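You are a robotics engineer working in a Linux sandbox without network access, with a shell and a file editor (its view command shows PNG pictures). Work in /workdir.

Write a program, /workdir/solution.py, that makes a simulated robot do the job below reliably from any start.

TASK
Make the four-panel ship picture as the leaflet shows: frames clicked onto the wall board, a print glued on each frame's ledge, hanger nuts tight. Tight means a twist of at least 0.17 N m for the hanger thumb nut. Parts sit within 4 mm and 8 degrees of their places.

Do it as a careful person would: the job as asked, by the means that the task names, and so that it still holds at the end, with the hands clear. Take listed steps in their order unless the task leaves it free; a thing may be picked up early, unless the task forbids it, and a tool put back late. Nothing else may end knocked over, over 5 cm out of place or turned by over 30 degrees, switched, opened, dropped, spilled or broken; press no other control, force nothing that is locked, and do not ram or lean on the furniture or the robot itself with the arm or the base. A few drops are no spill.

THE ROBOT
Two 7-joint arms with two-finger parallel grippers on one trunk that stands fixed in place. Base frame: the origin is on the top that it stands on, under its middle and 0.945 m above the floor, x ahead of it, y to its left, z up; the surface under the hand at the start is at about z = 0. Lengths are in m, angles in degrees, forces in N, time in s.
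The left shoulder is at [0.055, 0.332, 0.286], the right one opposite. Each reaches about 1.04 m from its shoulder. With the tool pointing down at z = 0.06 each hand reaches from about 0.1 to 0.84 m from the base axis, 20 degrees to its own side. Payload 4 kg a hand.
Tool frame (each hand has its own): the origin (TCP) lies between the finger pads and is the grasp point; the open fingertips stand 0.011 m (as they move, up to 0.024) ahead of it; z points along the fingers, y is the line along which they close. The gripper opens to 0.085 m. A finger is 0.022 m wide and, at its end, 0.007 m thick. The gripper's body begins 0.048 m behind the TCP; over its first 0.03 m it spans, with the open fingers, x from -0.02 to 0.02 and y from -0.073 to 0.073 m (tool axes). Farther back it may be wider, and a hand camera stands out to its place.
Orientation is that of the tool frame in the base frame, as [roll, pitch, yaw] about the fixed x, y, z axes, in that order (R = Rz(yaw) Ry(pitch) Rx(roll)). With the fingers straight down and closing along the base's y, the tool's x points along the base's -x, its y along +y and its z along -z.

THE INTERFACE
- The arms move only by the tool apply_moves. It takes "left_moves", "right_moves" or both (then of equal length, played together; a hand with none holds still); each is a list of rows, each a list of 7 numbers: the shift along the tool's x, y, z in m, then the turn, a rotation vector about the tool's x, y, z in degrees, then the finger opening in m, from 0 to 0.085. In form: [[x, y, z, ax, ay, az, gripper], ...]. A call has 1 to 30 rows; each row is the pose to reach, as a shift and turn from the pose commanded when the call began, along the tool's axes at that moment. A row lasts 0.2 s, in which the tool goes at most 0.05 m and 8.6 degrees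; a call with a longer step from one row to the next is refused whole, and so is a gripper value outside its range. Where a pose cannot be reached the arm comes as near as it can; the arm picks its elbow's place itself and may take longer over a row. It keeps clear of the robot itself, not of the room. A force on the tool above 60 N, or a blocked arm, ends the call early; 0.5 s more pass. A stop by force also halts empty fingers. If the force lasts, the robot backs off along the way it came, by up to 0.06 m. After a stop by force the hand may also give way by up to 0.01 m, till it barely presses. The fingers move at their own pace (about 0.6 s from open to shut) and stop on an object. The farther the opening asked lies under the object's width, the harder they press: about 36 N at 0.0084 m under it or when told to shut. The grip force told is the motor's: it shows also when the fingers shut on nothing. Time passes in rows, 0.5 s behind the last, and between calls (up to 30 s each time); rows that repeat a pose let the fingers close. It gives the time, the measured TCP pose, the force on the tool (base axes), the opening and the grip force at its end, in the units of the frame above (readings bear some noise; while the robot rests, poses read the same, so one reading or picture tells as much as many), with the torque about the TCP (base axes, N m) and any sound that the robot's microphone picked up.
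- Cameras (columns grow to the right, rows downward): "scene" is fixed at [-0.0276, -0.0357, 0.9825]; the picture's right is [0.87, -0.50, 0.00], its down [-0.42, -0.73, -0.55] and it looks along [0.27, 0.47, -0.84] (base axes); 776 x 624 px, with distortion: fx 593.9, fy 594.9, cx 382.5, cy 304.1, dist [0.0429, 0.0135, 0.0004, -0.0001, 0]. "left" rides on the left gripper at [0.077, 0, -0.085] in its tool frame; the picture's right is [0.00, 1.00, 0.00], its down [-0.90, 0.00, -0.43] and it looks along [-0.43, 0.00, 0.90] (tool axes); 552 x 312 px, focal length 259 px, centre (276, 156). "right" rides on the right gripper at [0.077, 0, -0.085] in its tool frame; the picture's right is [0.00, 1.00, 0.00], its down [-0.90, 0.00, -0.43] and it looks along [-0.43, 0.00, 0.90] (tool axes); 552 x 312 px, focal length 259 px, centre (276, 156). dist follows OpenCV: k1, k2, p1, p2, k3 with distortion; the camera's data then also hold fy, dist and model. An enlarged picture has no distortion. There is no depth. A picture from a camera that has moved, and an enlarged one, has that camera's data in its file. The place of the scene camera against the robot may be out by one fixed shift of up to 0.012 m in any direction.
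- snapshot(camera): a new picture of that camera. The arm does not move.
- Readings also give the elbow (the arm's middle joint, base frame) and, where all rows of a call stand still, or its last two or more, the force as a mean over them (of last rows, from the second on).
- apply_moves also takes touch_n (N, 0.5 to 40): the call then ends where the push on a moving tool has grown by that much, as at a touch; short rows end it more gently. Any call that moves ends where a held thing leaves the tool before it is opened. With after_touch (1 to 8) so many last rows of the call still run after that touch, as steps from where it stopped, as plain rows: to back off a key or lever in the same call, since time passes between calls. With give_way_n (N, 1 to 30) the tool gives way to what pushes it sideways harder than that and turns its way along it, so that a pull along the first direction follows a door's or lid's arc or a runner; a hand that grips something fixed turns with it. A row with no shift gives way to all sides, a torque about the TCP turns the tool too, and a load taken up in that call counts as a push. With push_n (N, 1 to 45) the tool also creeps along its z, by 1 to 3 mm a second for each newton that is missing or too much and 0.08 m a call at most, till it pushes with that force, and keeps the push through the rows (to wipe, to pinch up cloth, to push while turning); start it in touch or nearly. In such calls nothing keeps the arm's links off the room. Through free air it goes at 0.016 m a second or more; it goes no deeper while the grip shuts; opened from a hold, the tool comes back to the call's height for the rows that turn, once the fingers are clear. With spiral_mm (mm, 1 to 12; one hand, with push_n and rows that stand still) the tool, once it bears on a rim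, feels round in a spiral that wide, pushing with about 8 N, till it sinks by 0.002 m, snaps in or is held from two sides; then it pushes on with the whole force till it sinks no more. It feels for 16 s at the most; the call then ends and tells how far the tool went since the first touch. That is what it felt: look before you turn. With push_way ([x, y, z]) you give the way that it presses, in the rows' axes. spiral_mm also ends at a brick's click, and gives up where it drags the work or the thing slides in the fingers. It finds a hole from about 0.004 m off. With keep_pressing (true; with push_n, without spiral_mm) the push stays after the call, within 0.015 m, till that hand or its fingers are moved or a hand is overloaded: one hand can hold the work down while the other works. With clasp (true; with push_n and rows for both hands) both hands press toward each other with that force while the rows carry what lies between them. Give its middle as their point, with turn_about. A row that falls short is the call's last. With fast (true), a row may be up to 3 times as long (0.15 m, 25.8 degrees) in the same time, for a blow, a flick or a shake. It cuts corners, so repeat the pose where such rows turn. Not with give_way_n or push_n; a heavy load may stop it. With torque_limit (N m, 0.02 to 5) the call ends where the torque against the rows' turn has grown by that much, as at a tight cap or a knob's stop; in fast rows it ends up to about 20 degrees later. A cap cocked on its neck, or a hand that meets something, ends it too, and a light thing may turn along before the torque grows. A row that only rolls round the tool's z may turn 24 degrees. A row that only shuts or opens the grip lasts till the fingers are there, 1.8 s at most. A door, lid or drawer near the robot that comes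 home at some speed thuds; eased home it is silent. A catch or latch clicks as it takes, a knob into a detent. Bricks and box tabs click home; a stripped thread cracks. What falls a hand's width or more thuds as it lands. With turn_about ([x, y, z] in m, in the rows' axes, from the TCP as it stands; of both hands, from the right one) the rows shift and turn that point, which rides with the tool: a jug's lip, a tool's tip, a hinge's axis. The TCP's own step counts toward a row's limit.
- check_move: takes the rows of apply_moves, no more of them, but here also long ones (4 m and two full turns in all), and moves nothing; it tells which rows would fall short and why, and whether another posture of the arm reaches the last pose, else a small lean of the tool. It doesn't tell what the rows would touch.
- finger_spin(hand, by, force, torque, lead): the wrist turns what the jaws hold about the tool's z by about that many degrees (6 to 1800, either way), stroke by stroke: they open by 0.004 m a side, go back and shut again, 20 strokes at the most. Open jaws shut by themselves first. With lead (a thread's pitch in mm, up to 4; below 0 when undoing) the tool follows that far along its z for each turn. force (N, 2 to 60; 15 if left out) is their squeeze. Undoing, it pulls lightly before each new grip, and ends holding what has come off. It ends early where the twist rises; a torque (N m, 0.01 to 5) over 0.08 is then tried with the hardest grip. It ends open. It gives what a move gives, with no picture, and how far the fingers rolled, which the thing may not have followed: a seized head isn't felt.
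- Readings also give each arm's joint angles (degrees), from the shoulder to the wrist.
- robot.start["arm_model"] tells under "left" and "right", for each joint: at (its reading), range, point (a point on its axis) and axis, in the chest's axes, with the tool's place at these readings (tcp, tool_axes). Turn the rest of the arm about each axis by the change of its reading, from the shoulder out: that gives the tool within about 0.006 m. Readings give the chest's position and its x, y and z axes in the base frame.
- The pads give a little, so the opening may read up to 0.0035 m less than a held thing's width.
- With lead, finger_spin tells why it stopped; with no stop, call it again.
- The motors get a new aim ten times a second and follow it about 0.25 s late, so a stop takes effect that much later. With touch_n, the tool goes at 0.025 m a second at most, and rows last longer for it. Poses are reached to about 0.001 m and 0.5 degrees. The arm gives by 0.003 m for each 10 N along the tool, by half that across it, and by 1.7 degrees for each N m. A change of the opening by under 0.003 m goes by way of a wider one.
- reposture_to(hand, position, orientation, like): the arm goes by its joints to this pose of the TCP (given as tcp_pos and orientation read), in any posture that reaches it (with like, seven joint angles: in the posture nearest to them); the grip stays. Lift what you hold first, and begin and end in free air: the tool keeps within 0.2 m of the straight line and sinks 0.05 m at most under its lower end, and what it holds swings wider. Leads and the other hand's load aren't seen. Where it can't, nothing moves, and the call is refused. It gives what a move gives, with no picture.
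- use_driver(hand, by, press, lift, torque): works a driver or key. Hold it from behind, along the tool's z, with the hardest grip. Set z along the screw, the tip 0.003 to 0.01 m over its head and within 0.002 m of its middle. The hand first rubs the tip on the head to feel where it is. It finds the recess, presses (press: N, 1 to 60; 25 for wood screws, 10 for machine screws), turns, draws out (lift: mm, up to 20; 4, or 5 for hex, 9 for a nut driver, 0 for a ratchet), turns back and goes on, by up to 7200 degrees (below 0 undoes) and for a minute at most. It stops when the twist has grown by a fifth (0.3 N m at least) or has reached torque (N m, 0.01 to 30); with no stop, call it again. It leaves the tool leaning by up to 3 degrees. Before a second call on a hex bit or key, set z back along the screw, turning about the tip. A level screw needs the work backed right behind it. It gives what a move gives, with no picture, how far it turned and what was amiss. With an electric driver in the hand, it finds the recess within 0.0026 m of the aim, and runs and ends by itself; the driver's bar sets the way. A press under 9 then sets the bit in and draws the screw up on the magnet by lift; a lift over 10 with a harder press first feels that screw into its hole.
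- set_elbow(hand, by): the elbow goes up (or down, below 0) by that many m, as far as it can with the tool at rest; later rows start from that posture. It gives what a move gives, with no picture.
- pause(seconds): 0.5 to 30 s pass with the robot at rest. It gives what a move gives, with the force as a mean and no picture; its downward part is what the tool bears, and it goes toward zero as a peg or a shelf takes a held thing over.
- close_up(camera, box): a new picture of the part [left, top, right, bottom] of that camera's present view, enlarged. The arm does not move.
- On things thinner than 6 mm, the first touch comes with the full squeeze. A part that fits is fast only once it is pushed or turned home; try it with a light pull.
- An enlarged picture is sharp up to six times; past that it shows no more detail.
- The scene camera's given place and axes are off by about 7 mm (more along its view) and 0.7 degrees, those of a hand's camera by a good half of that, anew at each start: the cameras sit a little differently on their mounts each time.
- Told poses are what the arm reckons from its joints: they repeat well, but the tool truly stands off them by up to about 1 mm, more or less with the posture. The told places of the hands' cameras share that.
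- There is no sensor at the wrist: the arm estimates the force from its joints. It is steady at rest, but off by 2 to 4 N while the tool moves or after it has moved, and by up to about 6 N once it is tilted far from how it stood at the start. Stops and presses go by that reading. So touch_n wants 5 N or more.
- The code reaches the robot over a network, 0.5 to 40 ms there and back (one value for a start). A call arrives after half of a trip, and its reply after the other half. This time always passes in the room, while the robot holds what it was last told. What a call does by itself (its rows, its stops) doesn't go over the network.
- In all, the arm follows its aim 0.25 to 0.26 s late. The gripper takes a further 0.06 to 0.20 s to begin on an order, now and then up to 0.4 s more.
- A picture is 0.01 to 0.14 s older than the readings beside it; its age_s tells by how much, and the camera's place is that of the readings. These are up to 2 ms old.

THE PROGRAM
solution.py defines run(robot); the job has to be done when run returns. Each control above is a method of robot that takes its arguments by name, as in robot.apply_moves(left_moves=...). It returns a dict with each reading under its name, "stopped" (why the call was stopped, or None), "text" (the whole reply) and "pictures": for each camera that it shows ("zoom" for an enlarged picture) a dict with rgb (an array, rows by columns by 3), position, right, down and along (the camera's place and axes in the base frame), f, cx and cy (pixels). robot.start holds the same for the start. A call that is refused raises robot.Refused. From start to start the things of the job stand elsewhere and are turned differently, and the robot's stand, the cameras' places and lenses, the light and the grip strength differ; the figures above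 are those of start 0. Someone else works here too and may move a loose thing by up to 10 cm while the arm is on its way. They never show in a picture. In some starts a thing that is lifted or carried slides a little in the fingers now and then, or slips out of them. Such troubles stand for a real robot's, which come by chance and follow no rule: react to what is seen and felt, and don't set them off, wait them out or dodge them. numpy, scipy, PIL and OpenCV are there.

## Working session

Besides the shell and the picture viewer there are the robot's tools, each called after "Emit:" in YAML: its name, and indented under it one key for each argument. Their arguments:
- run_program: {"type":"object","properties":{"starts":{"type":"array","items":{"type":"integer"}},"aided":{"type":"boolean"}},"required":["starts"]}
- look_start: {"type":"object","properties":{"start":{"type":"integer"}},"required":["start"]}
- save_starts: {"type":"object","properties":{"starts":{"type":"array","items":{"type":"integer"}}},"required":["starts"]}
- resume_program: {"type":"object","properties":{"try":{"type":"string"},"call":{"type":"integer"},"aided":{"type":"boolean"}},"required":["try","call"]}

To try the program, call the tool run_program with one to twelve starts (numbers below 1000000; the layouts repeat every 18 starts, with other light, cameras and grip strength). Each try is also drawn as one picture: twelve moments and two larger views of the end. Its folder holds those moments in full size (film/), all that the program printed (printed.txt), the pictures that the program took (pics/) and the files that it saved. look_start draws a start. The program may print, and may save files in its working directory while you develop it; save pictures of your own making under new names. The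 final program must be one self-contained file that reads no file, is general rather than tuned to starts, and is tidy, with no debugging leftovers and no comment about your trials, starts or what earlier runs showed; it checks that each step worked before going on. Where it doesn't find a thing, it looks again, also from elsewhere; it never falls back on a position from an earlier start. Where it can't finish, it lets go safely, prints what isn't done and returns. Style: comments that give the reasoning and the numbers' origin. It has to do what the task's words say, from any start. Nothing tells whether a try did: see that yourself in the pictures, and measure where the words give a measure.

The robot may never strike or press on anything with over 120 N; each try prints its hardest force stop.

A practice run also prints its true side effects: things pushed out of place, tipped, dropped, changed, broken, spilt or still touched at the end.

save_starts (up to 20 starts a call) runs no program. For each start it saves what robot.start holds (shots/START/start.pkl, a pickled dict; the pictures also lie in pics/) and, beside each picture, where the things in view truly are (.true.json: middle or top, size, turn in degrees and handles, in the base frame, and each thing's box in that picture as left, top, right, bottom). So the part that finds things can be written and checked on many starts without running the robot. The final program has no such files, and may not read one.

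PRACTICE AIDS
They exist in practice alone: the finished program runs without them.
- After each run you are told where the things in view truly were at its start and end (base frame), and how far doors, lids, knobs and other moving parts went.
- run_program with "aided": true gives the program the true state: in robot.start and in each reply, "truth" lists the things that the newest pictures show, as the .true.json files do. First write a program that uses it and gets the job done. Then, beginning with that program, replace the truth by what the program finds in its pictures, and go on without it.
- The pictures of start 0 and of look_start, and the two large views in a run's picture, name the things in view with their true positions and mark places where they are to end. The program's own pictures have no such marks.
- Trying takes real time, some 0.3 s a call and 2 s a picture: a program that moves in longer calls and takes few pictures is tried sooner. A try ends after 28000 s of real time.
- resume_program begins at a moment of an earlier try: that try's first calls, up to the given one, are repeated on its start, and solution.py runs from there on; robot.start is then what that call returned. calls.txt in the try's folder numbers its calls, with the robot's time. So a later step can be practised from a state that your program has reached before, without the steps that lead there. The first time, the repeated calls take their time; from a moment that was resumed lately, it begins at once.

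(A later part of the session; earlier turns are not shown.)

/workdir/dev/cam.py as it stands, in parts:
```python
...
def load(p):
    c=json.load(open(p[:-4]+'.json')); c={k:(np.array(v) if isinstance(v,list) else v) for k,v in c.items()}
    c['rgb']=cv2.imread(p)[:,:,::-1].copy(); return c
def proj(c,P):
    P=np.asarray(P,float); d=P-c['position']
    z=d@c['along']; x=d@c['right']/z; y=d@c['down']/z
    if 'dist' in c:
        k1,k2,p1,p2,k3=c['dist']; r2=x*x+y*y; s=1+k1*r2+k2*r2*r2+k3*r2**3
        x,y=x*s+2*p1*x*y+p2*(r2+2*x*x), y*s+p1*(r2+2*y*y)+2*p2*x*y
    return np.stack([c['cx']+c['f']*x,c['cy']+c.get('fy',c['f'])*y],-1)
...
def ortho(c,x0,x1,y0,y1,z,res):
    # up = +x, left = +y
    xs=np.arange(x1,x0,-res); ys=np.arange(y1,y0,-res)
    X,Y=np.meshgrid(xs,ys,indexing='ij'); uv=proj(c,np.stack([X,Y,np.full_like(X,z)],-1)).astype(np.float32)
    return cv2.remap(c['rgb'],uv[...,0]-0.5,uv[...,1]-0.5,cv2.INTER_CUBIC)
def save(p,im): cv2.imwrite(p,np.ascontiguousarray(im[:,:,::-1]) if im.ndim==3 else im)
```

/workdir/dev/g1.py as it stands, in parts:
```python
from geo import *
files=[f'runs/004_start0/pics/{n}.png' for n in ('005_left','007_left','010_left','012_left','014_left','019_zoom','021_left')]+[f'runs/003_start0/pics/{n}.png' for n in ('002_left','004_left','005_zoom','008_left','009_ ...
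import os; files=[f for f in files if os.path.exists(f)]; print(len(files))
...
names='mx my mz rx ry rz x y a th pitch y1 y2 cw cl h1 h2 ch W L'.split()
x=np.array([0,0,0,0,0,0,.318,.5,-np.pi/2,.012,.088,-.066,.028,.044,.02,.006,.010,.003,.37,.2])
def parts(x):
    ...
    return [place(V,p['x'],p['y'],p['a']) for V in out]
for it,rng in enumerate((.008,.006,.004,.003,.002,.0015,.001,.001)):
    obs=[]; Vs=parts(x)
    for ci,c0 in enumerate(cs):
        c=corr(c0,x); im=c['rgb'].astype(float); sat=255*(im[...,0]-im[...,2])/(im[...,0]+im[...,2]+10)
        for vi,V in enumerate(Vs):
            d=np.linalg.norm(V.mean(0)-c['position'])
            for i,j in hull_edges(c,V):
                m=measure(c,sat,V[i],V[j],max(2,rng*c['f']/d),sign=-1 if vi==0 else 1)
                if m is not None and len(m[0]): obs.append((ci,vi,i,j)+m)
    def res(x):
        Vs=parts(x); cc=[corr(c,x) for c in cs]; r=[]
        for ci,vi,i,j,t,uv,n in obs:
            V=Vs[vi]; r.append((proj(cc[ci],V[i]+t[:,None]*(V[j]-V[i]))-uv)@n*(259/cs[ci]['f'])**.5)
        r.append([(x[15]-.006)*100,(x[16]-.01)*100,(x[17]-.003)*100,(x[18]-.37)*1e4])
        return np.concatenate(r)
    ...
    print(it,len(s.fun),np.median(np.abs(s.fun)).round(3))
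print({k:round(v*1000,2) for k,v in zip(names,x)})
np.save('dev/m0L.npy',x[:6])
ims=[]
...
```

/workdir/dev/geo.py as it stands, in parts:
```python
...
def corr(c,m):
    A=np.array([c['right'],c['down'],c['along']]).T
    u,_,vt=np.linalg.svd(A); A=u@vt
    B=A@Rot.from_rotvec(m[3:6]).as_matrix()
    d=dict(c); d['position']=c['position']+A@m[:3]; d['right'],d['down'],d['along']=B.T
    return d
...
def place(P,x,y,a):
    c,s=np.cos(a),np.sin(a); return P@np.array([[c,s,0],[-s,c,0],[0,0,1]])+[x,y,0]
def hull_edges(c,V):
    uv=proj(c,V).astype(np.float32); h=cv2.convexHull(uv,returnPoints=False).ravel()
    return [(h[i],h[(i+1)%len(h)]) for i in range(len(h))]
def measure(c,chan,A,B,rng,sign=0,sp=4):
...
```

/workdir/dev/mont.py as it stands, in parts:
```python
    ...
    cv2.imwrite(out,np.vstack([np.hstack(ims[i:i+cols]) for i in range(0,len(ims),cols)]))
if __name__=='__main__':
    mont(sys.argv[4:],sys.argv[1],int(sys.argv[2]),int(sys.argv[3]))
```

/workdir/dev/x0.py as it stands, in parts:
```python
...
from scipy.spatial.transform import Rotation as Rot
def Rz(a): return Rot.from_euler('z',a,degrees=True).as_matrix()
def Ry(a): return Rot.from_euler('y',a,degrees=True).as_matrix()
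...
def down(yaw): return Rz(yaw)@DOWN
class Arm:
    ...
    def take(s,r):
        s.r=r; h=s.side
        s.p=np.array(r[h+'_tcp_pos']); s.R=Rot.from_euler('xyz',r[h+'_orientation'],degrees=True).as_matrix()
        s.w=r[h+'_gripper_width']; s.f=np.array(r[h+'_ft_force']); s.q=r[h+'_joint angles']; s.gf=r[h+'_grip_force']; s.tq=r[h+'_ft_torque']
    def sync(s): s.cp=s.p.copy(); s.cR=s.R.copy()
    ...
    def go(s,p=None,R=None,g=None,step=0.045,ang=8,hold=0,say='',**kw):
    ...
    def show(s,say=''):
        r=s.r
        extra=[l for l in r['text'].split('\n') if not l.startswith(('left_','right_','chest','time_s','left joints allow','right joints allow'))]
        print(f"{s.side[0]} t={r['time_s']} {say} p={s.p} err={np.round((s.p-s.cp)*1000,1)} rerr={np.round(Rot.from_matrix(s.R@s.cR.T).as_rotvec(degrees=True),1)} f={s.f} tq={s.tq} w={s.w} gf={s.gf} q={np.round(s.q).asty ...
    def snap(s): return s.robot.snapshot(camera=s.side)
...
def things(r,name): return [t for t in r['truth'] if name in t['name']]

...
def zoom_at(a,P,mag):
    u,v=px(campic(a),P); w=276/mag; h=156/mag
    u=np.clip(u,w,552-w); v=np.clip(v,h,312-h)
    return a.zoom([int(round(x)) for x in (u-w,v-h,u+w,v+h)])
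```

```bash
cd /workdir; cat > dev/g2.py <<'EOF'
from geo import *
m=np.load('dev/m0L.npy')
def grid(im,x0,x1,y0,y1,res,step=.01):
    im=im.copy()
    for x in np.arange(np.ceil(x0/step)*step,x1,step):
        r=int((x1-x)/res); cv2.line(im,(0,r),(12,r),(255,0,0),1); cv2.putText(im,'%d'%round(x*1000),(14,r+4),0,.35,(0,0,255),1)
    for y in np.arange(np.ceil(y0/step)*step,y1,step):
        r=int((y1-y)/res); cv2.line(im,(r,0),(r,12),(255,0,0),1); cv2.putText(im,'%d'%round(y*1000),(r-10,24),0,.35,(0,0,255),1)
    return im
if __name__=='__main__':
    a=(.21,.43,.5,.7)
    ims=[grid(ortho(corr(load(f),m),*a,.012,.00025),*a,.00025) for f in ('runs/004_start0/pics/021_left.png','runs/003_start0/pics/008_left.png')]
    save('v/m.png',np.hstack(ims))
EOF
python3 dev/g2.py
```

```text
(no output)
```

View /workdir/v/m.png

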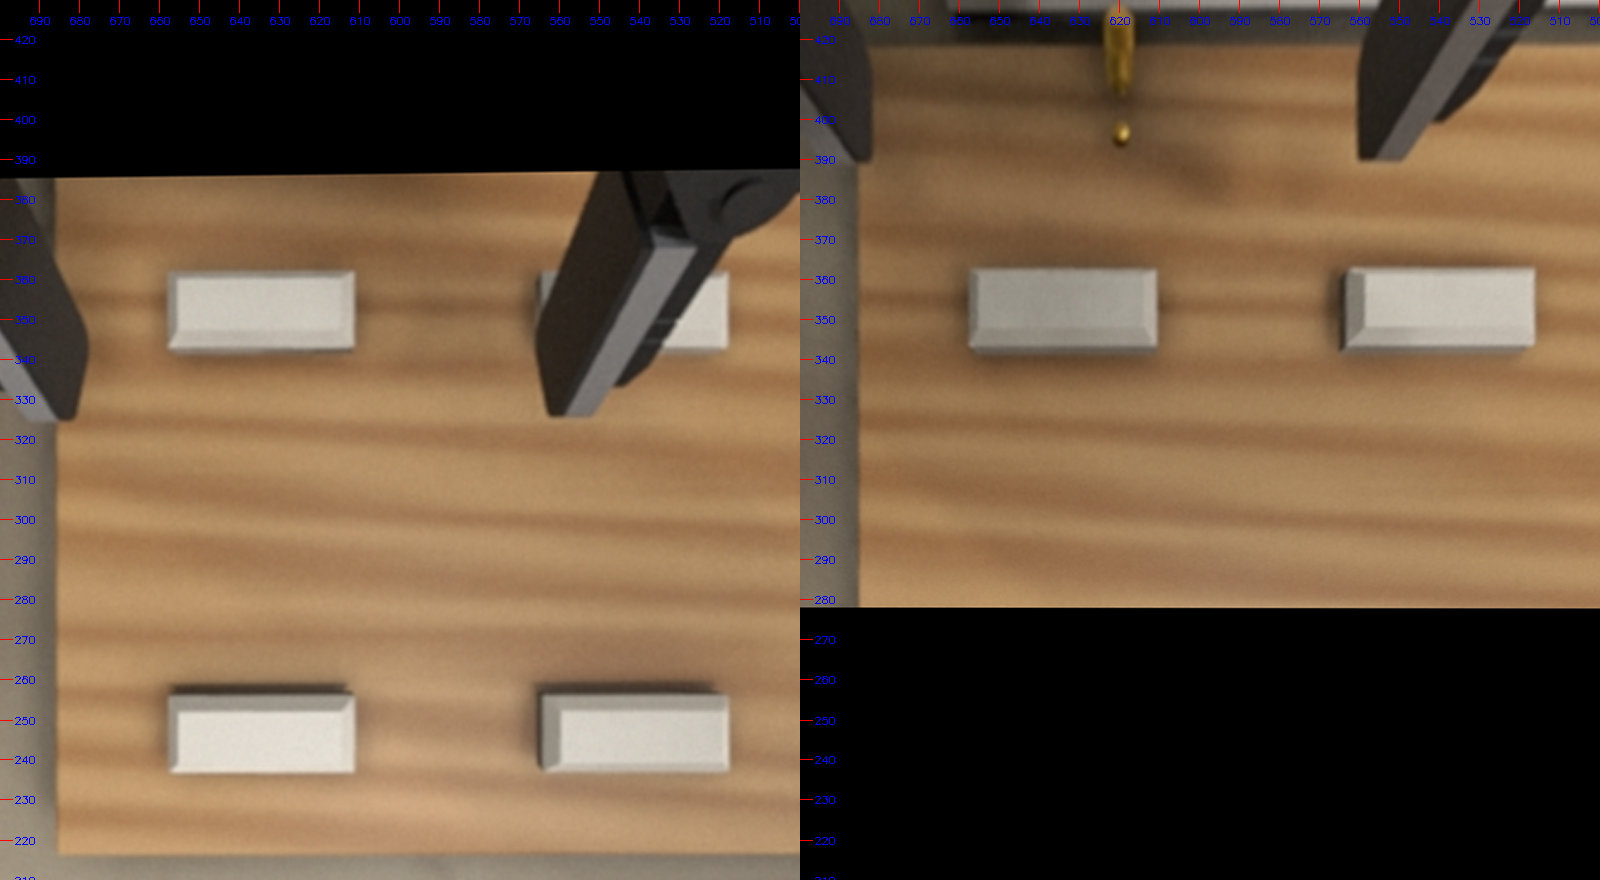

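```bash
cd /workdir; cat >> dev/x0.py <<'EOF'
def tip(w): return 0.011+np.sqrt(0.0571**2-(0.0376-(0.085-w)/2)**2)-0.043
def fine(a,p,R,g=None,n=2):
    p=np.array(p,float); a.go(p,R,g,hold=2)
    for i in range(n):
        e=p-a.p; dR=R@a.R.T
        if np.linalg.norm(e)<0.0003 and np.linalg.norm(Rot.from_matrix(dR).as_rotvec(degrees=True))<0.15: break
        a.go(a.cp+e,dR@a.cR,hold=2,say='fine')
    a.sync()
def tr(r,name): print('   TRUTH',[(t['name'],t['centre'],t.get('yaw'),t.get('tilt')) for t in things(r,name)])
def repose(a,p,R,like=None):
    kw={} if like is None else dict(like=[float(x) for x in like])
    t=time.time(); r=a.robot.reposture_to(hand=a.side,position=[float(x) for x in p],orientation=[float(x) for x in Rot.from_matrix(R).as_euler('xyz',degrees=True)],**kw)
    a.take(r); a.cp=np.array(p,float); a.cR=R; a.show('repose %.1fs'%(time.time()-t)); return r
EOF
cat dev/x0.py > solution.py; cat >> solution.py <<'EOF'
def run(robot):
    L=Arm(robot,'left'); R=Arm(robot,'right')
    R.go([0.37,-0.1,0.3])
    fine(L,[0.228,0.851,0.07],down(-33))
    L.go([0.228,0.851,0.0236],hold=2)
    L.go(g=0.0,hold=0); L.snap()
    L.go([0.228,0.851,0.1]); r=L.snap(); tr(r,'frame')
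    fine(L,[0.299,0.634,0.06],down(0)); r=L.snap(); tr(r,'frame')
    L.go([0.299,0.634,0.03],touch_n=6,step=0.003); r=L.snap(); tr(r,'frame')
    for f in (10,20,30,40):
        L.go(hold=6,push_n=f); r=L.snap(); tr(r,'frame')
    L.go(L.cp+[0,0,0.008],step=0.002,touch_n=6); r=L.snap(); tr(r,'frame');tr(r,'board')
EOF
cat > dev/last.sh <<'EOF'
#!/bin/bash
d=$(ls -d /workdir/runs/* | tail -1); echo $d; cut -c1-${1:-330} $d/printed.txt | tail -n ${2:-60}
EOF
chmod +x dev/last.sh
```

```text
(no output)
```

Emit:
run_program:
  starts: [0]
  aided: true

```text
start 0: the program ran to its end; ended at 26 s after 25 calls; force stops 0; side effects: sp board is still touched; sp frame0 is still touched; picture: runs/005_start0/film.png
truly, at the start (base frame, m): wall board middle [0.318, 0.5, 0.015], turned -90.0 degrees; rock print middle [0.482, 0.13, 0.021], turned -92.0 degrees; bow print middle [0.318, 0.135, 0.021], turned -92.0 degrees; stern print middle [0.479, 0.04, 0.021], turned -92.0 degrees; wave print middle [0.315, 0.045, 0.021], turned -92.0 degrees; brass wall hanger middle [0.133, 0.565, 0.002], turned 54.0 degrees; brass wall hanger middle [0.171, 0.74, 0.002], turned -70.0 degrees; small box frame middle [0.228, 0.851, 0.011], turned -123.0 degrees; small box frame middle [0.379, 0.996, 0.011], turned -2.0 degrees; small box frame middle [0.495, 0.797, 0.011], turned -86.0 degrees; small box frame middle [0.505, 0.951, 0.011], turned 4.0 degrees; hanger thumb nut middle [0.134, 0.235, 0.007], turned -34.0 degrees; hanger thumb nut middle [0.186, 0.298, 0.007], turned 174.0 degrees; print rest middle [0.398, 0.087, 0.009], turned -92.0 degrees; small glue bottle middle [0.381, 0.228, 0.063], turned -95.0 degrees; fourth turn button middle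 [0.336, -0.137, 0.026], turned to 0.0 degrees (shut 0.0, open 110.0)
truly, at the end (base frame, m): wall board middle [0.318, 0.5, 0.015], turned -90.0 degrees; rock print middle [0.482, 0.13, 0.021], turned -92.0 degrees; bow print middle [0.318, 0.135, 0.021], turned -92.0 degrees; stern print middle [0.479, 0.04, 0.021], turned -92.0 degrees; wave print middle [0.315, 0.045, 0.021], turned -92.0 degrees; brass wall hanger middle [0.133, 0.565, 0.002], turned 54.0 degrees; brass wall hanger middle [0.171, 0.74, 0.002], turned -70.0 degrees; small box frame middle [0.299, 0.633, 0.025], turned -90.0 degrees; small box frame middle [0.379, 0.996, 0.011], turned -2.0 degrees; small box frame middle [0.495, 0.797, 0.011], turned -86.0 degrees; small box frame middle [0.505, 0.951, 0.011], turned 4.0 degrees; hanger thumb nut middle [0.134, 0.235, 0.007], turned -34.0 degrees; hanger thumb nut middle [0.186, 0.298, 0.007], turned 174.0 degrees; hanger rest middle [0.32, 0.732, 0.005], turned 0.0 degrees; fourth turn button middle [0.336, -0.137, 0.026], turned to 0.0 degrees (shut 0.0, open 110.0); fifth turn button middle [0.415, -0.137, 0.026], turned to 0.0 degrees (shut 0.0, open 110.0)
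truly, parts that move: fourth turn button turns from 0 (shut) to 110 (open) degrees: 0 at the start, 0 to 0 on the way, 0 at the end; fifth turn button turns from 0 (shut) to 110 (open) degrees: 0 at the start, 0 to 0 on the way, 0 at the end; third turn button turns from 0 (shut) to 110 (open) degrees: 0 at the start, 0 to 0 on the way, 0 at the end
he tool changed by as much as was asked; the commanded pose now lies on the row's line, as far along as the tool got"]
   TRUTH [('small box frame', [0.299, 0.634, 0.031], -90.0, 0), ('small box frame', [0.379, 0.996, 0.011], -2.0, 0), ('small box frame', [0.495, 0.797, 0.011], -86.0, 0), ('small box frame', [0.505, 0.951, 0.011], 4.0, 0)]
l t=19.2  [7 rows 2.3s] p=[0.2997 0.6336 0.0375] err=[ 0.3 -0.7 -6.1] rerr=[-0.2 -0.  -0.1] f=[ 0.5 -2.7 11.9] tq=[-0.24, -0.55, 0.08] w=0.0729 gf=36.2 q=[-41, 36, 16, 118, -21, 28, -108] stop=None ['heard: snap']
   TRUTH [('small box frame', [0.299, 0.633, 0.025], -90.0, 0), ('small box frame', [0.379, 0.996, 0.011], -2.0, 0), ('small box frame', [0.495, 0.797, 0.011], -86.0, 0), ('small box frame', [0.505, 0.951, 0.011], 4.0, 0)]
l t=21.1  [7 rows 1.9s] p=[0.2997 0.6336 0.0375] err=[0. 0. 0.] rerr=[0. 0. 0.] f=[-0.6 -4.4 19.5] tq=[0.03, -0.18, 0.18] w=0.0729 gf=36.3 q=[-41, 36, 16, 118, -21, 28, -108] stop=None []
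   TRUTH [('small box frame', [0.299, 0.633, 0.025], -90.0, 0), ('small box frame', [0.379, 0.996, 0.011], -2.0, 0), ('small box frame', [0.495, 0.797, 0.011], -86.0, 0), ('small box frame', [0.505, 0.951, 0.011], 4.0, 0)]
l t=23.1  [7 rows 2.1s] p=[0.2997 0.6337 0.0375] err=[0.  0.1 0. ] rerr=[0. 0. 0.] f=[-2.3 -6.6 30.7] tq=[-0.06, -0.08, 0.01] w=0.0729 gf=35.7 q=[-41, 36, 16, 118, -21, 28, -108] stop=None []
   TRUTH [('small box frame', [0.299, 0.633, 0.025], -90.0, 0), ('small box frame', [0.379, 0.996, 0.011], -2.0, 0), ('small box frame', [0.495, 0.797, 0.011], -86.0, 0), ('small box frame', [0.505, 0.951, 0.011], 4.0, 0)]
l t=25.0  [7 rows 1.8s] p=[0.3001 0.6335 0.0291] err=[ 0.4 -0.2 -8.4] rerr=[0.2 0.1 0.1] f=[-2.1 -6.6 36.9] tq=[-0.18, -0.12, -0.13] w=0.0729 gf=36.2 q=[-41, 37, 16, 118, -22, 27, -107] stop=None []
   TRUTH [('small box frame', [0.299, 0.633, 0.025], -90.0, 0), ('small box frame', [0.379, 0.996, 0.011], -2.0, 0), ('small box frame', [0.495, 0.797, 0.011], -86.0, 0), ('small box frame', [0.505, 0.951, 0.011], 4.0, 0)]
l t=26.3  [4 rows 1.3s] p=[0.3001 0.6335 0.0291] err=[ 0.  0. -8.] rerr=[0. 0. 0.] f=[ 1.2 -3.6 20.5] tq=[-0.12, -0.11, -0.12] w=0.0729 gf=35.7 q=[-41, 37, 16, 118, -22, 27, -107] stop=None []
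   TRUTH [('small box frame', [0.299, 0.633, 0.025], -90.0, 0), ('small box frame', [0.379, 0.996, 0.011], -2.0, 0), ('small box frame', [0.495, 0.797, 0.011], -86.0, 0), ('small box frame', [0.505, 0.951, 0.011], 4.0, 0)]
   TRUTH [('wall board', [0.318, 0.5, 0.015], -90.0, 0)]
```

```bash
cd /workdir; dev/last.sh
```

```text
/workdir/runs/005_start0
r t=2.1  [4 rows 1.5s] p=[ 0.3703 -0.0992  0.3001] err=[0.3 0.8 0.1] rerr=[ 0.  -0.   0.1] f=[ 0.   0.  -0.9] tq=[0.04, 0.05, 0.02] w=0.085 gf=0.0 q=[39, 12, 3, 95, -1, 74, 144] stop=None []
l t=4.6  [10 rows 1.6s] p=[0.2278 0.8506 0.0701] err=[-0.2 -0.4  0.1] rerr=[ 0.1  0.  -0. ] f=[-0.1  0.   0.2] tq=[0.0, -0.12, -0.04] w=0.085 gf=0.0 q=[-67, 46, 8, 83, -8, 51, -69] stop=None []
l t=5.8 fine [3 rows 0.8s] p=[0.2284 0.8513 0.0702] err=[ 0.2 -0.1  0.3] rerr=[ 0.3  0.1 -0. ] f=[-1.5  0.   1.4] tq=[0.02, -0.3, -0.06] w=0.085 gf=0.0 q=[-67, 46, 8, 83, -8, 51, -69] stop=None []
l t=6.9 fine [3 rows 1.8s] p=[0.2271 0.851  0.0703] err=[-0.7 -0.1  0.6] rerr=[ 0.4  0.1 -0. ] f=[-0.8  0.2  0.4] tq=[0.03, -0.21, 0.0] w=0.085 gf=0.1 q=[-68, 46, 8, 83, -8, 51, -69] stop=None []
l t=8.2  [4 rows 1.0s] p=[0.2281 0.8505 0.0229] err=[ 0.1 -0.5 -0.7] rerr=[-0.7 -0.1 -0. ] f=[0.8 0.2 0.9] tq=[0.02, 0.1, -0.11] w=0.085 gf=0.0 q=[-68, 51, 8, 84, -9, 46, -68] stop=None []
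l t=9.8  [1 rows 1.4s] p=[0.228  0.8505 0.0235] err=[ 0.  -0.5 -0.1] rerr=[-0.6 -0.1 -0. ] f=[-0.5  1.   0.6] tq=[-0.1, -0.14, -0.06] w=0.0729 gf=36.0 q=[-68, 50, 8, 84, -9, 46, -68] stop=None []
l t=10.8  [2 rows 0.9s] p=[0.2287 0.8509 0.0996] err=[ 0.7 -0.1 -0.4] rerr=[-0.5 -0.  -0. ] f=[-1.8 -0.4 -2.7] tq=[0.06, -0.33, -0.06] w=0.0729 gf=36.6 q=[-67, 44, 10, 81, -8, 56, -68] stop=None []
   TRUTH [('small box frame', [0.228, 0.851, 0.087], -123.0, 0), ('small box frame', [0.379, 0.996, 0.011], -2.0, 0), ('small box frame', [0.495, 0.797, 0.011], -86.0, 0), ('small box frame', [0.505, 0.951, 0.011], 4.0, 0)]
l t=12.9  [8 rows 2.9s] p=[0.299  0.6334 0.0616] err=[ 0.  -0.6  1.6] rerr=[-0.4  0.  -0.3] f=[ 0.  -1.  -0.9] tq=[0.29, -0.11, -0.09] w=0.0729 gf=35.8 q=[-39, 33, 18, 117, -18, 33, -110] stop=None []
l t=14.0 fine [3 rows 1.5s] p=[0.2995 0.6343 0.0599] err=[ 0.5 -0.3  1.5] rerr=[-0.3 -0.2 -0.1] f=[-0.8  1.1 -0.6] tq=[-0.16, -0.33, 0.04] w=0.0729 gf=35.5 q=[-39, 33, 18, 117, -19, 32, -110] stop=None []
l t=15.1 fine [3 rows 1.5s] p=[0.2995 0.6343 0.0599] err=[ 1.  -0.   1.4] rerr=[-0.3 -0.4  0.1] f=[-0.7  0.5 -1. ] tq=[-0.08, -0.28, 0.04] w=0.0729 gf=35.9 q=[-39, 33, 18, 117, -19, 32, -110] stop=None []
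   TRUTH [('small box frame', [0.299, 0.634, 0.047], -90.0, 0), ('small box frame', [0.379, 0.996, 0.011], -2.0, 0), ('small box frame', [0.495, 0.797, 0.011], -86.0, 0), ('small box frame', [0.505, 0.951, 0.011], 4.0, 0)]
l t=17.3  [10 rows 2.4s] p=[0.2994 0.6343 0.0436] err=[ 0.4  0.3 13.6] rerr=[ 0.  -0.1 -0.1] f=[0.1 0.8 1.1] tq=[-0.03, -0.39, 0.01] w=0.0729 gf=36.2 q=[-40, 35, 16, 118, -20, 29, -108] stop=stopped in row 8 (left hand): the force on the tool changed by as much as was asked; the commanded pose now lies on the row's line, as far 
   TRUTH [('small box frame', [0.299, 0.634, 0.031], -90.0, 0), ('small box frame', [0.379, 0.996, 0.011], -2.0, 0), ('small box frame', [0.495, 0.797, 0.011], -86.0, 0), ('small box frame', [0.505, 0.951, 0.011], 4.0, 0)]
l t=19.2  [7 rows 2.3s] p=[0.2997 0.6336 0.0375] err=[ 0.3 -0.7 -6.1] rerr=[-0.2 -0.  -0.1] f=[ 0.5 -2.7 11.9] tq=[-0.24, -0.55, 0.08] w=0.0729 gf=36.2 q=[-41, 36, 16, 118, -21, 28, -108] stop=None ['heard: snap']
   TRUTH [('small box frame', [0.299, 0.633, 0.025], -90.0, 0), ('small box frame', [0.379, 0.996, 0.011], -2.0, 0), ('small box frame', [0.495, 0.797, 0.011], -86.0, 0), ('small box frame', [0.505, 0.951, 0.011], 4.0, 0)]
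l t=21.1  [7 rows 1.9s] p=[0.2997 0.6336 0.0375] err=[0. 0. 0.] rerr=[0. 0. 0.] f=[-0.6 -4.4 19.5] tq=[0.03, -0.18, 0.18] w=0.0729 gf=36.3 q=[-41, 36, 16, 118, -21, 28, -108] stop=None []
   TRUTH [('small box frame', [0.299, 0.633, 0.025], -90.0, 0), ('small box frame', [0.379, 0.996, 0.011], -2.0, 0), ('small box frame', [0.495, 0.797, 0.011], -86.0, 0), ('small box frame', [0.505, 0.951, 0.011], 4.0, 0)]
l t=23.1  [7 rows 2.1s] p=[0.2997 0.6337 0.0375] err=[0.  0.1 0. ] rerr=[0. 0. 0.] f=[-2.3 -6.6 30.7] tq=[-0.06, -0.08, 0.01] w=0.0729 gf=35.7 q=[-41, 36, 16, 118, -21, 28, -108] stop=None []
   TRUTH [('small box frame', [0.299, 0.633, 0.025], -90.0, 0), ('small box frame', [0.379, 0.996, 0.011], -2.0, 0), ('small box frame', [0.495, 0.797, 0.011], -86.0, 0), ('small box frame', [0.505, 0.951, 0.011], 4.0, 0)]
l t=25.0  [7 rows 1.8s] p=[0.3001 0.6335 0.0291] err=[ 0.4 -0.2 -8.4] rerr=[0.2 0.1 0.1] f=[-2.1 -6.6 36.9] tq=[-0.18, -0.12, -0.13] w=0.0729 gf=36.2 q=[-41, 37, 16, 118, -22, 27, -107] stop=None []
   TRUTH [('small box frame', [0.299, 0.633, 0.025], -90.0, 0), ('small box frame', [0.379, 0.996, 0.011], -2.0, 0), ('small box frame', [0.495, 0.797, 0.011], -86.0, 0), ('small box frame', [0.505, 0.951, 0.011], 4.0, 0)]
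l t=26.3  [4 rows 1.3s] p=[0.3001 0.6335 0.0291] err=[ 0.  0. -8.] rerr=[0. 0. 0.] f=[ 1.2 -3.6 20.5] tq=[-0.12, -0.11, -0.12] w=0.0729 gf=35.7 q=[-41, 37, 16, 118, -22, 27, -107] stop=None []
   TRUTH [('small box frame', [0.299, 0.633, 0.025], -90.0, 0), ('small box frame', [0.379, 0.996, 0.011], -2.0, 0), ('small box frame', [0.495, 0.797, 0.011], -86.0, 0), ('small box frame', [0.505, 0.951, 0.011], 4.0, 0)]
   TRUTH [('wall board', [0.318, 0.5, 0.015], -90.0, 0)]
```

```bash
cd /workdir
cat > dev/kin.py <<'EOF'
class Kin:
    def __init__(s,start,side):
        m=start['arm_model'][side]; o=np.array(start['chest position'])
        s.at=np.array(m['at']); s.lim=np.array(m['range']); s.pt=np.array(m['point'])+o
        s.ax=np.array(m['axis']); s.ax/=np.linalg.norm(s.ax,axis=1)[:,None]
        s.tcp=np.array(m['tcp'])+o; u,_,vt=np.linalg.svd(np.array(m['tool_axes']).T); s.R=u@vt
        s.K=np.array([np.cross(np.eye(3),a) for a in s.ax]); s.K2=s.K@s.K
    def fk(s,q):
        a=np.radians(q-s.at); Rs=np.eye(3)+np.sin(a)[:,None,None]*s.K+(1-np.cos(a))[:,None,None]*s.K2
        R=np.eye(3); t=np.zeros(3); pts=np.empty((7,3)); axs=np.empty((7,3))
        for i in range(7):
            pts[i]=R@s.pt[i]+t; axs[i]=R@s.ax[i]; R=R@Rs[i]; t=pts[i]-R@s.pt[i]
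        return R@s.tcp+t,R@s.R,pts,axs
    def ik(s,p,R,q,free=(0,1,3,4,5,6)):
        q=np.array(q,float); free=list(free)
        for it in range(60):
            p0,R0,pts,axs=s.fk(q); e=np.r_[p-p0,.3*Rot.from_matrix(R@R0.T).as_rotvec()]
            if np.linalg.norm(e)<3e-4: return (q+180)%360-180
            J=np.vstack([np.cross(axs,p0-pts).T,.3*axs.T])[:,free]
            d=np.degrees(J.T@np.linalg.solve(J@J.T+1e-4*np.eye(6),e)); q[free]+=d*min(1,25/np.abs(d).max()); q[3]=np.clip(q[3],1,170)
        return None
    def all(s,p,R,j3s=(0,-25,25,-50,50)):
        out=[]; w=p-R[:,2]*.31-s.pt[1]; az=np.degrees(np.arctan2(w[1],w[0]))*s.ax[0][2]
        for j3 in j3s:
            for j5,j6 in((0,60),(90,60),(-90,60)):
                q=s.ik(p,R,[az,35,j3,90,j5,j6,0])
                if q is not None: break
            else: continue
            for c in (q,(q+[0,0,0,0,180,-2*q[5],180]+180)%360-180):
                m=np.minimum(c-s.lim[:,0],s.lim[:,1]-c).min()
                if m>0: out.append((round(m),np.round(c).astype(int).tolist()))
        return out
EOF
python3 - <<'EOF'
s=open('dev/x0.py').read()
s=s.replace("def Rz(a)","import builtins\n_log=None\ndef print(*a):\n    global _log\n    if _log is None: _log=open('log.txt','w')\n    builtins.print(*a,file=_log,flush=True)\ndef Rz(a)",1)
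s=s.replace("stop={r['stopped']}","stop={(r['stopped'] or '')[:70]}")
open('dev/x0.py','w').write(s+open('dev/kin.py').read())
EOF
sed -i 's#\$d/printed.txt#$d/log.txt#' dev/last.sh
cat > dev/t.py <<'EOF'
exec(open('dev/x0.py').read()); print=builtins.print
st=pickle.load(open('shots/0/start.pkl','rb'))
KL,KR=Kin(st,'left'),Kin(st,'right')
print(KL.fk(np.array([-41, 36, 16, 118, -21, 28, -108.]))[:2], KR.fk(np.array([-13, 51, -70, 121, 65, 16, 175.]))[:2])
print(np.round(KL.fk(np.zeros(7))[2],4),np.round(KL.fk(np.zeros(7))[3],3),KL.fk(np.zeros(7))[:2]); print(np.round(KR.fk(np.zeros(7))[2],4),np.round(KR.fk(np.zeros(7))[3],3),KR.fk(np.zeros(7))[:2])
def side(az,dip,roll=0): return Rz(az)@Ry(90+dip)@Rz(180+roll)
print(side(0,0))
for az in (30,45,60,75,90):
  for dip in (15,):
    print(az,dip,'L',KL.all(np.array([.381,.228,.055]),side(az,dip))[:4],'\n    R',KR.all(np.array([.381,.228,.055]),side(az,dip))[:2])
for az in (0,30,60,90,120,150,180):
    R=side(az,30,180); p=np.array([.299,.634,.04])-R@[.07,0,0]
    print(az,'L',KL.all(p,R)[:4],'\n    R',KR.all(p,R)[:2])
EOF
python3 dev/t.py
```

```text
(array([0.30017642, 0.63769615, 0.0383844 ]), array([[-0.99986125, -0.01164465,  0.01191118],
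       [-0.01157861,  0.99991729,  0.00559891],
       [-0.01197539,  0.00546022, -0.99991338]])) (array([0.35867084, 0.05413852, 0.1513487 ]), array([[ 4.02839190e-03, -9.99983943e-01, -3.98562860e-03],
       [-7.59903788e-01, -5.65198342e-03,  6.50010990e-01],
       [-6.50023080e-01,  4.10195263e-04, -7.59914355e-01]]))
[[0.0598 0.33   0.1575]
 [0.0597 0.3354 0.2858]
 [0.0598 0.3417 0.4962]
 [0.0598 0.3353 0.7066]
 [0.0598 0.329  0.9151]
 [0.0598 0.3288 1.021 ]
 [0.0599 0.3287 1.1884]] [[ 0.  0. -1.]
 [ 0.  1.  0.]
 [-0.  0.  1.]
 [ 0.  1. -0.]
 [ 0.  0.  1.]
 [ 0.  1. -0.]
 [-0.  0.  1.]] (array([0.05993516, 0.32871623, 1.33054873]), array([[-9.99999997e-01, -6.85707732e-05, -3.63678566e-05],
       [ 6.85673985e-05, -9.99999993e-01,  9.27849598e-05],
       [-3.63742187e-05,  9.27824659e-05,  9.99999995e-01]]))
[[ 0.0598 -0.33    0.1575]
 [ 0.0598 -0.3353  0.2858]
 [ 0.0597 -0.3418  0.4962]
 [ 0.0598 -0.3353  0.7066]
 [ 0.0598 -0.329   0.9151]
 [ 0.0597 -0.3288  1.0209]
 [ 0.0596 -0.3287  1.1884]] [[ 0.  0.  1.]
 [-0.  1.  0.]
 [ 0.  0. -1.]
 [-0.  1. -0.]
 [ 0.  0. -1.]
 [-0.  1. -0.]
 [ 0. -0. -1.]] (array([ 0.05961045, -0.32864321,  1.33038171]), array([[-9.99999967e-01,  2.43772541e-04, -8.08806659e-05],
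       [-2.43772622e-04, -9.99999970e-01,  9.97782049e-07],
       [-8.08804203e-05,  1.01749851e-06,  9.99999997e-01]]))
[[-2.22044605e-16 -2.71926215e-32  1.00000000e+00]
 [ 1.22464680e-16 -1.00000000e+00  0.00000000e+00]
 [ 1.00000000e+00  1.22464680e-16  2.22044605e-16]]
30 15 L [(10, [76, 72, 0, 135, 83, 70, 153]), (10, [76, 72, 0, 135, -97, -70, -27]), (11, [54, 77, -25, 134, 85, 98, 149]), (11, [54, 77, -25, 134, -95, -98, -31])] 
    R [(37, [81, 67, 0, 108, -52, -72, 4]), (14, [64, 72, -25, 107, 136, 89, -161])]
45 15 L [(5, [71, 68, 0, 123, 67, 71, 170]), (22, [71, 68, 0, 123, -113, -71, -10]), (13, [51, 73, -25, 122, 75, 95, 162]), (22, [51, 73, -25, 122, -105, -95, -18])] 
    R [(28, [72, 67, 0, 117, -27, -79, -2]), (15, [53, 72, -25, 117, 159, 89, -160])]
60 15 L [(34, [64, 67, 0, 111, -125, -76, 2]), (5, [46, 72, -25, 110, 66, 97, 170]), (20, [46, 72, -25, 110, -114, -97, -10]), (14, [83, 70, 25, 111, 39, 59, -161])] 
    R [(25, [60, 68, 0, 120, 0, -83, 0]), (25, [41, 72, -25, 120, 4, -82, 25])]
75 15 L [(4, [58, 68, 0, 99, 45, 84, -171]), (33, [58, 68, 0, 99, -135, -84, 9]), (16, [41, 72, -25, 98, -122, -101, -4]), (22, [75, 71, 25, 100, 29, 71, -153])] 
    R [(28, [48, 67, 0, 117, 27, -79, 2]), (28, [29, 72, -25, 117, 29, -68, 25])]
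90 15 L [(9, [51, 70, 0, 88, 37, 92, -166]), (25, [51, 70, 0, 88, -143, -92, 14]), (11, [36, 74, -25, 87, -129, -106, -1]), (26, [66, 73, 25, 88, 21, 83, -149])] 
    R [(37, [39, 67, 0, 108, 52, -72, -4]), (7, [21, 72, -25, 108, -124, 54, -168])]
0 L [(11, [-89, 48, 0, 134, -92, 60, 1]), (12, [-108, 51, -25, 133, -90, 41, 2]), (11, [-71, 50, 25, 134, -93, 79, 1]), (13, [-124, 63, -50, 132, -88, 17, 2])] 
    R []
30 L [] 
    R []
60 L [] 
    R []
90 L [(2, [-17, 49, 0, 143, 113, 64, -13]), (2, [-17, 49, 0, 143, -67, -64, 167]), (2, [-35, 53, -25, 143, 109, 83, -6]), (1, [-35, 53, -25, 143, -71, -83, 174])] 
    R []
120 L [(24, [-16, 48, 0, 121, 71, 63, 11]), (6, [-16, 48, 0, 121, -109, -63, -169]), (24, [-34, 52, -25, 121, 78, 81, 6]), (1, [-34, 52, -25, 121, -102, -81, -174])] 
    R []
150 L [(39, [-23, 53, 0, 100, 45, 78, 22]), (17, [-23, 53, 0, 100, -135, -78, -158]), (25, [-39, 57, -25, 99, 57, 92, 10]), (5, [-39, 57, -25, 99, -123, -92, -170])] 
    R []
180 L [(23, [-33, 60, 0, 81, 28, 94, 20]), (15, [-33, 60, 0, 81, -152, -94, -160]), (14, [-46, 63, -25, 80, 41, 103, 7]), (2, [-46, 63, -25, 80, -139, -103, -173])] 
    R []
```

```bash
cd /workdir; python3 - <<'EOF'
s=open('dev/g1.py').read()
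s=s.replace("-np.pi/2,.012,.088,-.066,.028,.044,.02,.006,.010,.003,.37,.2]","-np.pi/2,.014,.089,-.069,.032,.044,.018,.004,.008,.003,.37,.2]").replace("x=np.array([0,0,0,0,0,0,","x=np.array([-.0028,-.0029,.0018,.002,-.0085,-.0017,")
s=s.replace("sat=255*(im[...,0]-im[...,2])/(im[...,0]+im[...,2]+10)","sat=im[...,0]-im[...,2]")
s=s.replace("for i,j in hull_edges(c,V):","for i,j in (hull_edges(c,V) if vi==0 else [(4,5),(5,6),(6,7),(7,4)]):")
s=s.replace("m=measure(c,sat,V[i],V[j],max(2,rng*c['f']/d),sign=-1 if vi==0 else 1)","m=measure(c,sat if vi==0 else im[...,2],V[i],V[j],max(2,rng*c['f']/d),sign=-1 if vi==0 else 1)")
s=s.replace("(.008,.006,.004,.003,.002,.0015,.001,.001)","(.003,.002,.0015,.001,.001)")
s=s.replace("r.append([(x[15]-.006)*100,(x[16]-.01)*100,(x[17]-.003)*100,(x[18]-.37)*1e4])","r.append([(x[16]-.008)*100,(x[17]-.003)*100])")
s=s.replace("print({k:round(v*1000,2)","print({k:round(float(v)*1000,2)")
open('dev/g1.py','w').write(s)
EOF
python3 dev/g1.py; cat > dev/g3.py <<'EOF'
from g2 import *
def orth(c,x,y,a,z,w,l,res):
    us=np.arange(-w/2,w/2,res)+res/2; vs=np.arange(l/2,-l/2,-res)-res/2
    U,V=np.meshgrid(us,vs); P=place(np.stack([U,V,np.full_like(U,z)],-1),x,y,np.radians(a))
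    uv=proj(c,P).astype(np.float32); im=cv2.remap(c['rgb'],uv[...,0]-.5,uv[...,1]-.5,cv2.INTER_CUBIC)
    return im
def ticks(im,w,l,res,step=.01):
    for u in np.arange(-1,1,step):
        r=int((u+w/2)/res); cv2.line(im,(r,0),(r,10),(255,0,0),1); cv2.putText(im,'%d'%round(u*1000),(r-8,22),0,.35,(255,255,0),1)
        r=int((l/2-u)/res); cv2.line(im,(0,r),(10,r),(255,0,0),1); cv2.putText(im,'%d'%round(u*1000),(12,r+4),0,.35,(255,255,0),1)
    return im
if __name__=='__main__':
    L=lambda n:corr(load(f'runs/004_start0/pics/{n}.png'),m)
    g=lambda im:(255*(im/255.)**.6).astype(np.uint8)
    ims=[ticks(g(orth(L(n),.228,.851,-123,.022,.1,.17,.0002)),.1,.17,.0002) for n in ('027_zoom','030_zoom')]
    ims.append(ticks(orth(L('033_zoom'),.171,.74,-70,.004,.04,.068,.00008),.04,.068,.00008,.005)[:850])
    save('v/m.png',np.hstack([i[:850] for i in ims]))
EOF
python3 dev/g3.py
```

```text
12
0 2850 0.167
1 2884 0.16
2 2884 0.159
3 2885 0.159
4 2885 0.159
{'mx': -2.81, 'my': -2.87, 'mz': 1.92, 'rx': 0.86, 'ry': -9.51, 'rz': 2.36, 'x': 317.4, 'y': 499.99, 'a': -1572.93, 'th': 13.57, 'pitch': 89.04, 'y1': -68.59, 'y2': 32.37, 'cw': 44.33, 'cl': 18.33, 'h1': 5.66, 'h2': 8.0, 'ch': 3.0, 'W': 370.06, 'L': 200.29}
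```

View /workdir/v/m.png

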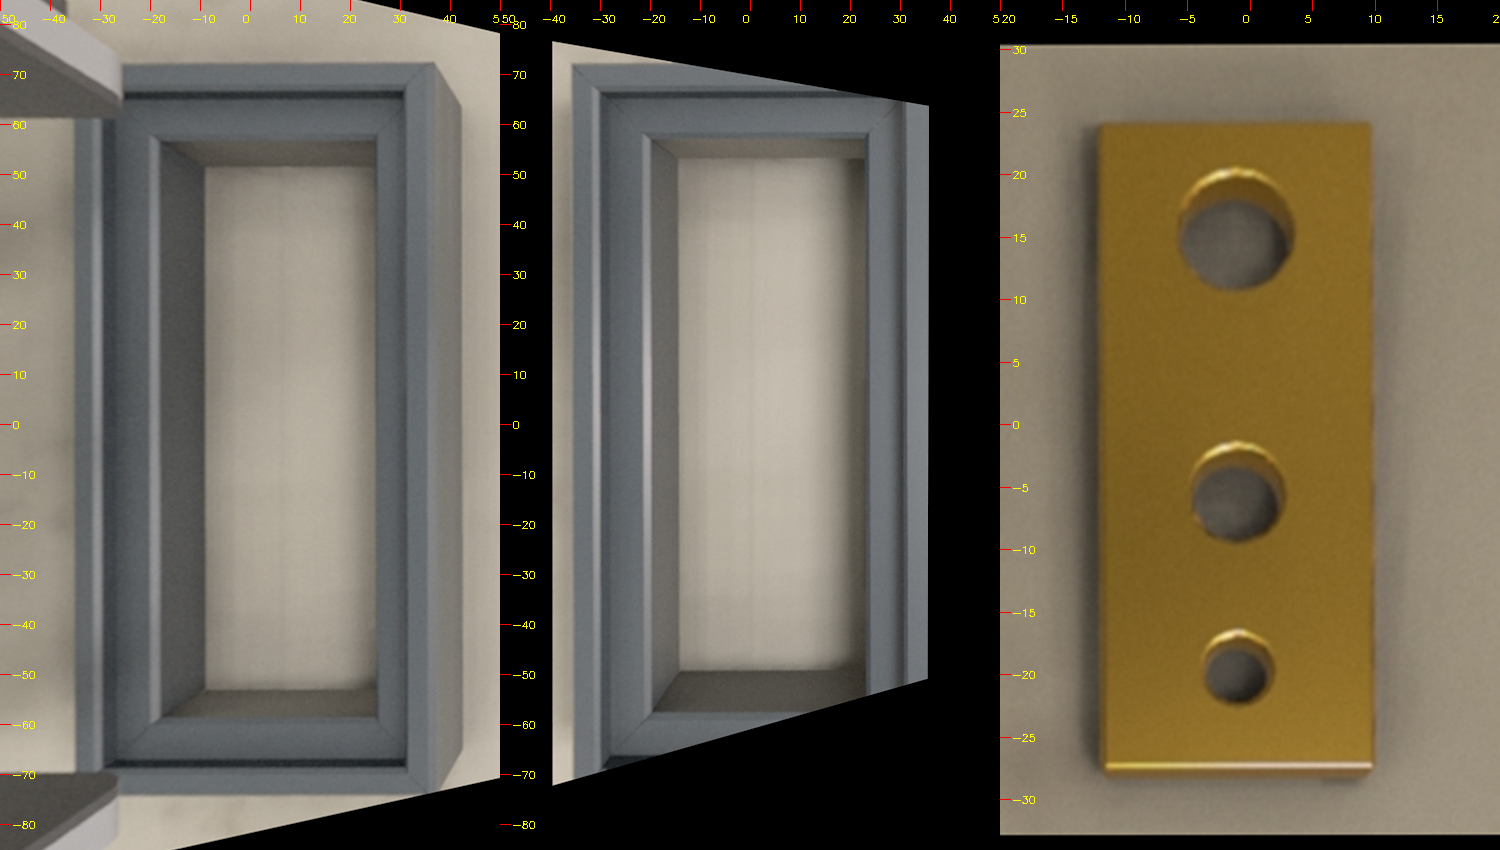

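```bash
cd /workdir; cat >> dev/x0.py <<'EOF'
def side(az,dip,roll=0): return Rz(az)@Ry(90+dip)@Rz(180+roll)
def best(K,p,R,near):
    c=K.all(np.array(p),R); c=[x for x in c if x[0]>4]
    return min(c,key=lambda x:np.abs(np.array(x[1])-near).sum())[1]
EOF
cat dev/x0.py > solution.py; cat >> solution.py <<'EOF'
def run(robot):
    L=Arm(robot,'left'); R=Arm(robot,'right'); K=Kin(robot.start,'left')
    R.go([0.37,-0.45,0.3])
    fine(L,[0.228,0.851,0.07],down(-33),n=0)
    L.go([0.228,0.851,0.0236],hold=2)
    L.go(g=0.0,hold=0)
    L.go([0.228,0.851,0.1])
    fine(L,[0.2995,0.6335,0.055],down(0),n=0)
    L.go([0.2995,0.6335,0.03],touch_n=6,step=0.003)
    L.go(hold=4,push_n=15)
    L.go(g=0.082); L.go(L.cp+[0,0,.2],g=0.085)
    B=np.array([.381,.228,.05]); Rg=side(40,15)
    repose(L,B-Rg[:,2]*.09+[0,0,.15],Rg,best(K,B-Rg[:,2]*.09+[0,0,.15],Rg,[76,72,0,135,83,70,153]))
    L.go(B-Rg[:,2]*.09,hold=2); L.snap()
    L.go(B,hold=2); L.snap()
    for g in (.037,.034):
        L.go(g=g); r=L.snap(); tr(r,'glue')
    L.go(B+[0,0,.2]); r=L.snap(); tr(r,'glue')
    nz=Rg.T@[0,0,.075]; print('nozzle',nz)
    R2=side(140,30,180); T=np.array([.3,.6335+.0265,.031])
    p=T+[0,0,.15]-R2@nz
    repose(L,p,R2,best(K,p,R2,[-23,53,0,100,45,78,22])); r=L.snap(); tr(r,'glue')
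    fine(L,T+[0,0,.006]-R2@nz,R2,n=1); r=L.snap(); tr(r,'glue')
    zoom_at(L,T,3)
    r=robot.pause(seconds=3); L.take(r); L.show('pause'); zoom_at(L,T,3)
    for g in (.031,.028,.022):
        L.go(g=g,hold=3); zoom_at(L,T,3)
    L.go(g=.034); L.go(L.cp+[0,0,.03]); r=L.snap(); zoom_at(L,T,3); print(r['truth'])
EOF
```

```text
(no output)
```

Emit:
run_program:
  starts: [0]
  aided: true

```text
start 0: the program crashed; ended at 34 s after 22 calls; force stops 0; side effects: sp glue is still touched; picture: runs/006_start0/film.png
truly, at the start (base frame, m): wall board middle [0.318, 0.5, 0.015], turned -90.0 degrees; rock print middle [0.482, 0.13, 0.021], turned -92.0 degrees; bow print middle [0.318, 0.135, 0.021], turned -92.0 degrees; stern print middle [0.479, 0.04, 0.021], turned -92.0 degrees; wave print middle [0.315, 0.045, 0.021], turned -92.0 degrees; brass wall hanger middle [0.133, 0.565, 0.002], turned 54.0 degrees; brass wall hanger middle [0.171, 0.74, 0.002], turned -70.0 degrees; small box frame middle [0.228, 0.851, 0.011], turned -123.0 degrees; small box frame middle [0.379, 0.996, 0.011], turned -2.0 degrees; small box frame middle [0.495, 0.797, 0.011], turned -86.0 degrees; small box frame middle [0.505, 0.951, 0.011], turned 4.0 degrees; hanger thumb nut middle [0.134, 0.235, 0.007], turned -34.0 degrees; hanger thumb nut middle [0.186, 0.298, 0.007], turned 174.0 degrees; print rest middle [0.398, 0.087, 0.009], turned -92.0 degrees; small glue bottle middle [0.381, 0.228, 0.063], turned -95.0 degrees; fourth turn button middle [0.336, -0.137, 0.026], turned to 0.0 degrees (shut 0.0, open 110.0)
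truly, at the end (base frame, m): wall board middle [0.318, 0.5, 0.015], turned -90.0 degrees; rock print middle [0.482, 0.13, 0.021], turned -92.0 degrees; bow print middle [0.325, 0.142, 0.021], turned -92.0 degrees; stern print middle [0.479, 0.04, 0.021], turned -92.0 degrees; wave print middle [0.315, 0.045, 0.021], turned -92.0 degrees; brass wall hanger middle [0.133, 0.565, 0.002], turned 54.0 degrees; brass wall hanger middle [0.171, 0.74, 0.002], turned -70.0 degrees; small box frame middle [0.299, 0.633, 0.025], turned -90.0 degrees; small box frame middle [0.379, 0.996, 0.011], turned -2.0 degrees; small box frame middle [0.495, 0.797, 0.011], turned -86.0 degrees; small box frame middle [0.505, 0.951, 0.011], turned 4.0 degrees; hanger thumb nut middle [0.186, 0.298, 0.007], turned 174.0 degrees; small glue bottle middle [0.382, 0.229, 0.263], turned -95.0 degrees; print rest middle [0.398, 0.087, 0.009], turned -92.0 degrees; first turn button middle [0.336, -0.323, 0.026], turned to 0.0 degrees (shut 0.0, open 110.0); second turn button middle [0.415, -0.323, 0.026], turned to 0.0 degrees (shut 0.0, open 110.0)
truly, parts that move: fourth turn button turns from 0 (shut) to 110 (open) degrees: 0 at the start, 0 to 0 on the way, 0 at the end; second turn button turns from 0 (shut) to 110 (open) degrees: 0 at the start, 0 to 0 on the way, 0 at the end; sixth turn button turns from 0 (shut) to 110 (open) degrees: 0 at the start, 0 to 0 on the way, 0 at the end; first turn button turns from 0 (shut) to 110 (open) degrees: 0 at the start, 0 to 0 on the way, 0 at the end
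Traceback (most recent call last):
  File "solution.py", line 122, in run
    repose(L,p,R2,best(K,p,R2,[-23,53,0,100,45,78,22])); r=L.snap(); tr(r,'glue')
    ~~~~~~^^^^^^^^^^^^^^^^^^^^^^^^^^^^^^^^^^^^^^^^^^^^^
  File "solution.py", line 63, in repose
    t=time.time(); r=a.robot.reposture_to(hand=a.side,position=[float(x) for x in p],orientation=[float(x) for x in Rot.from_matrix(R).as_euler('xyz',degrees=True)],**kw)
                     ~~~~~~~~~~~~~~~~~~~~^^^^^^^^^^^^^^^^^^^^^^^^^^^^^^^^^^^^^^^^^^^^^^^^^^^^^^^^^^^^^^^^^^^^^^^^^^^^^^^^^^^^^^^^^^^^^^^^^^^^^^^^^^^^^^^^^^^^^^^^^^^^^^^^^
Refused: it found no way there; nothing moved
```

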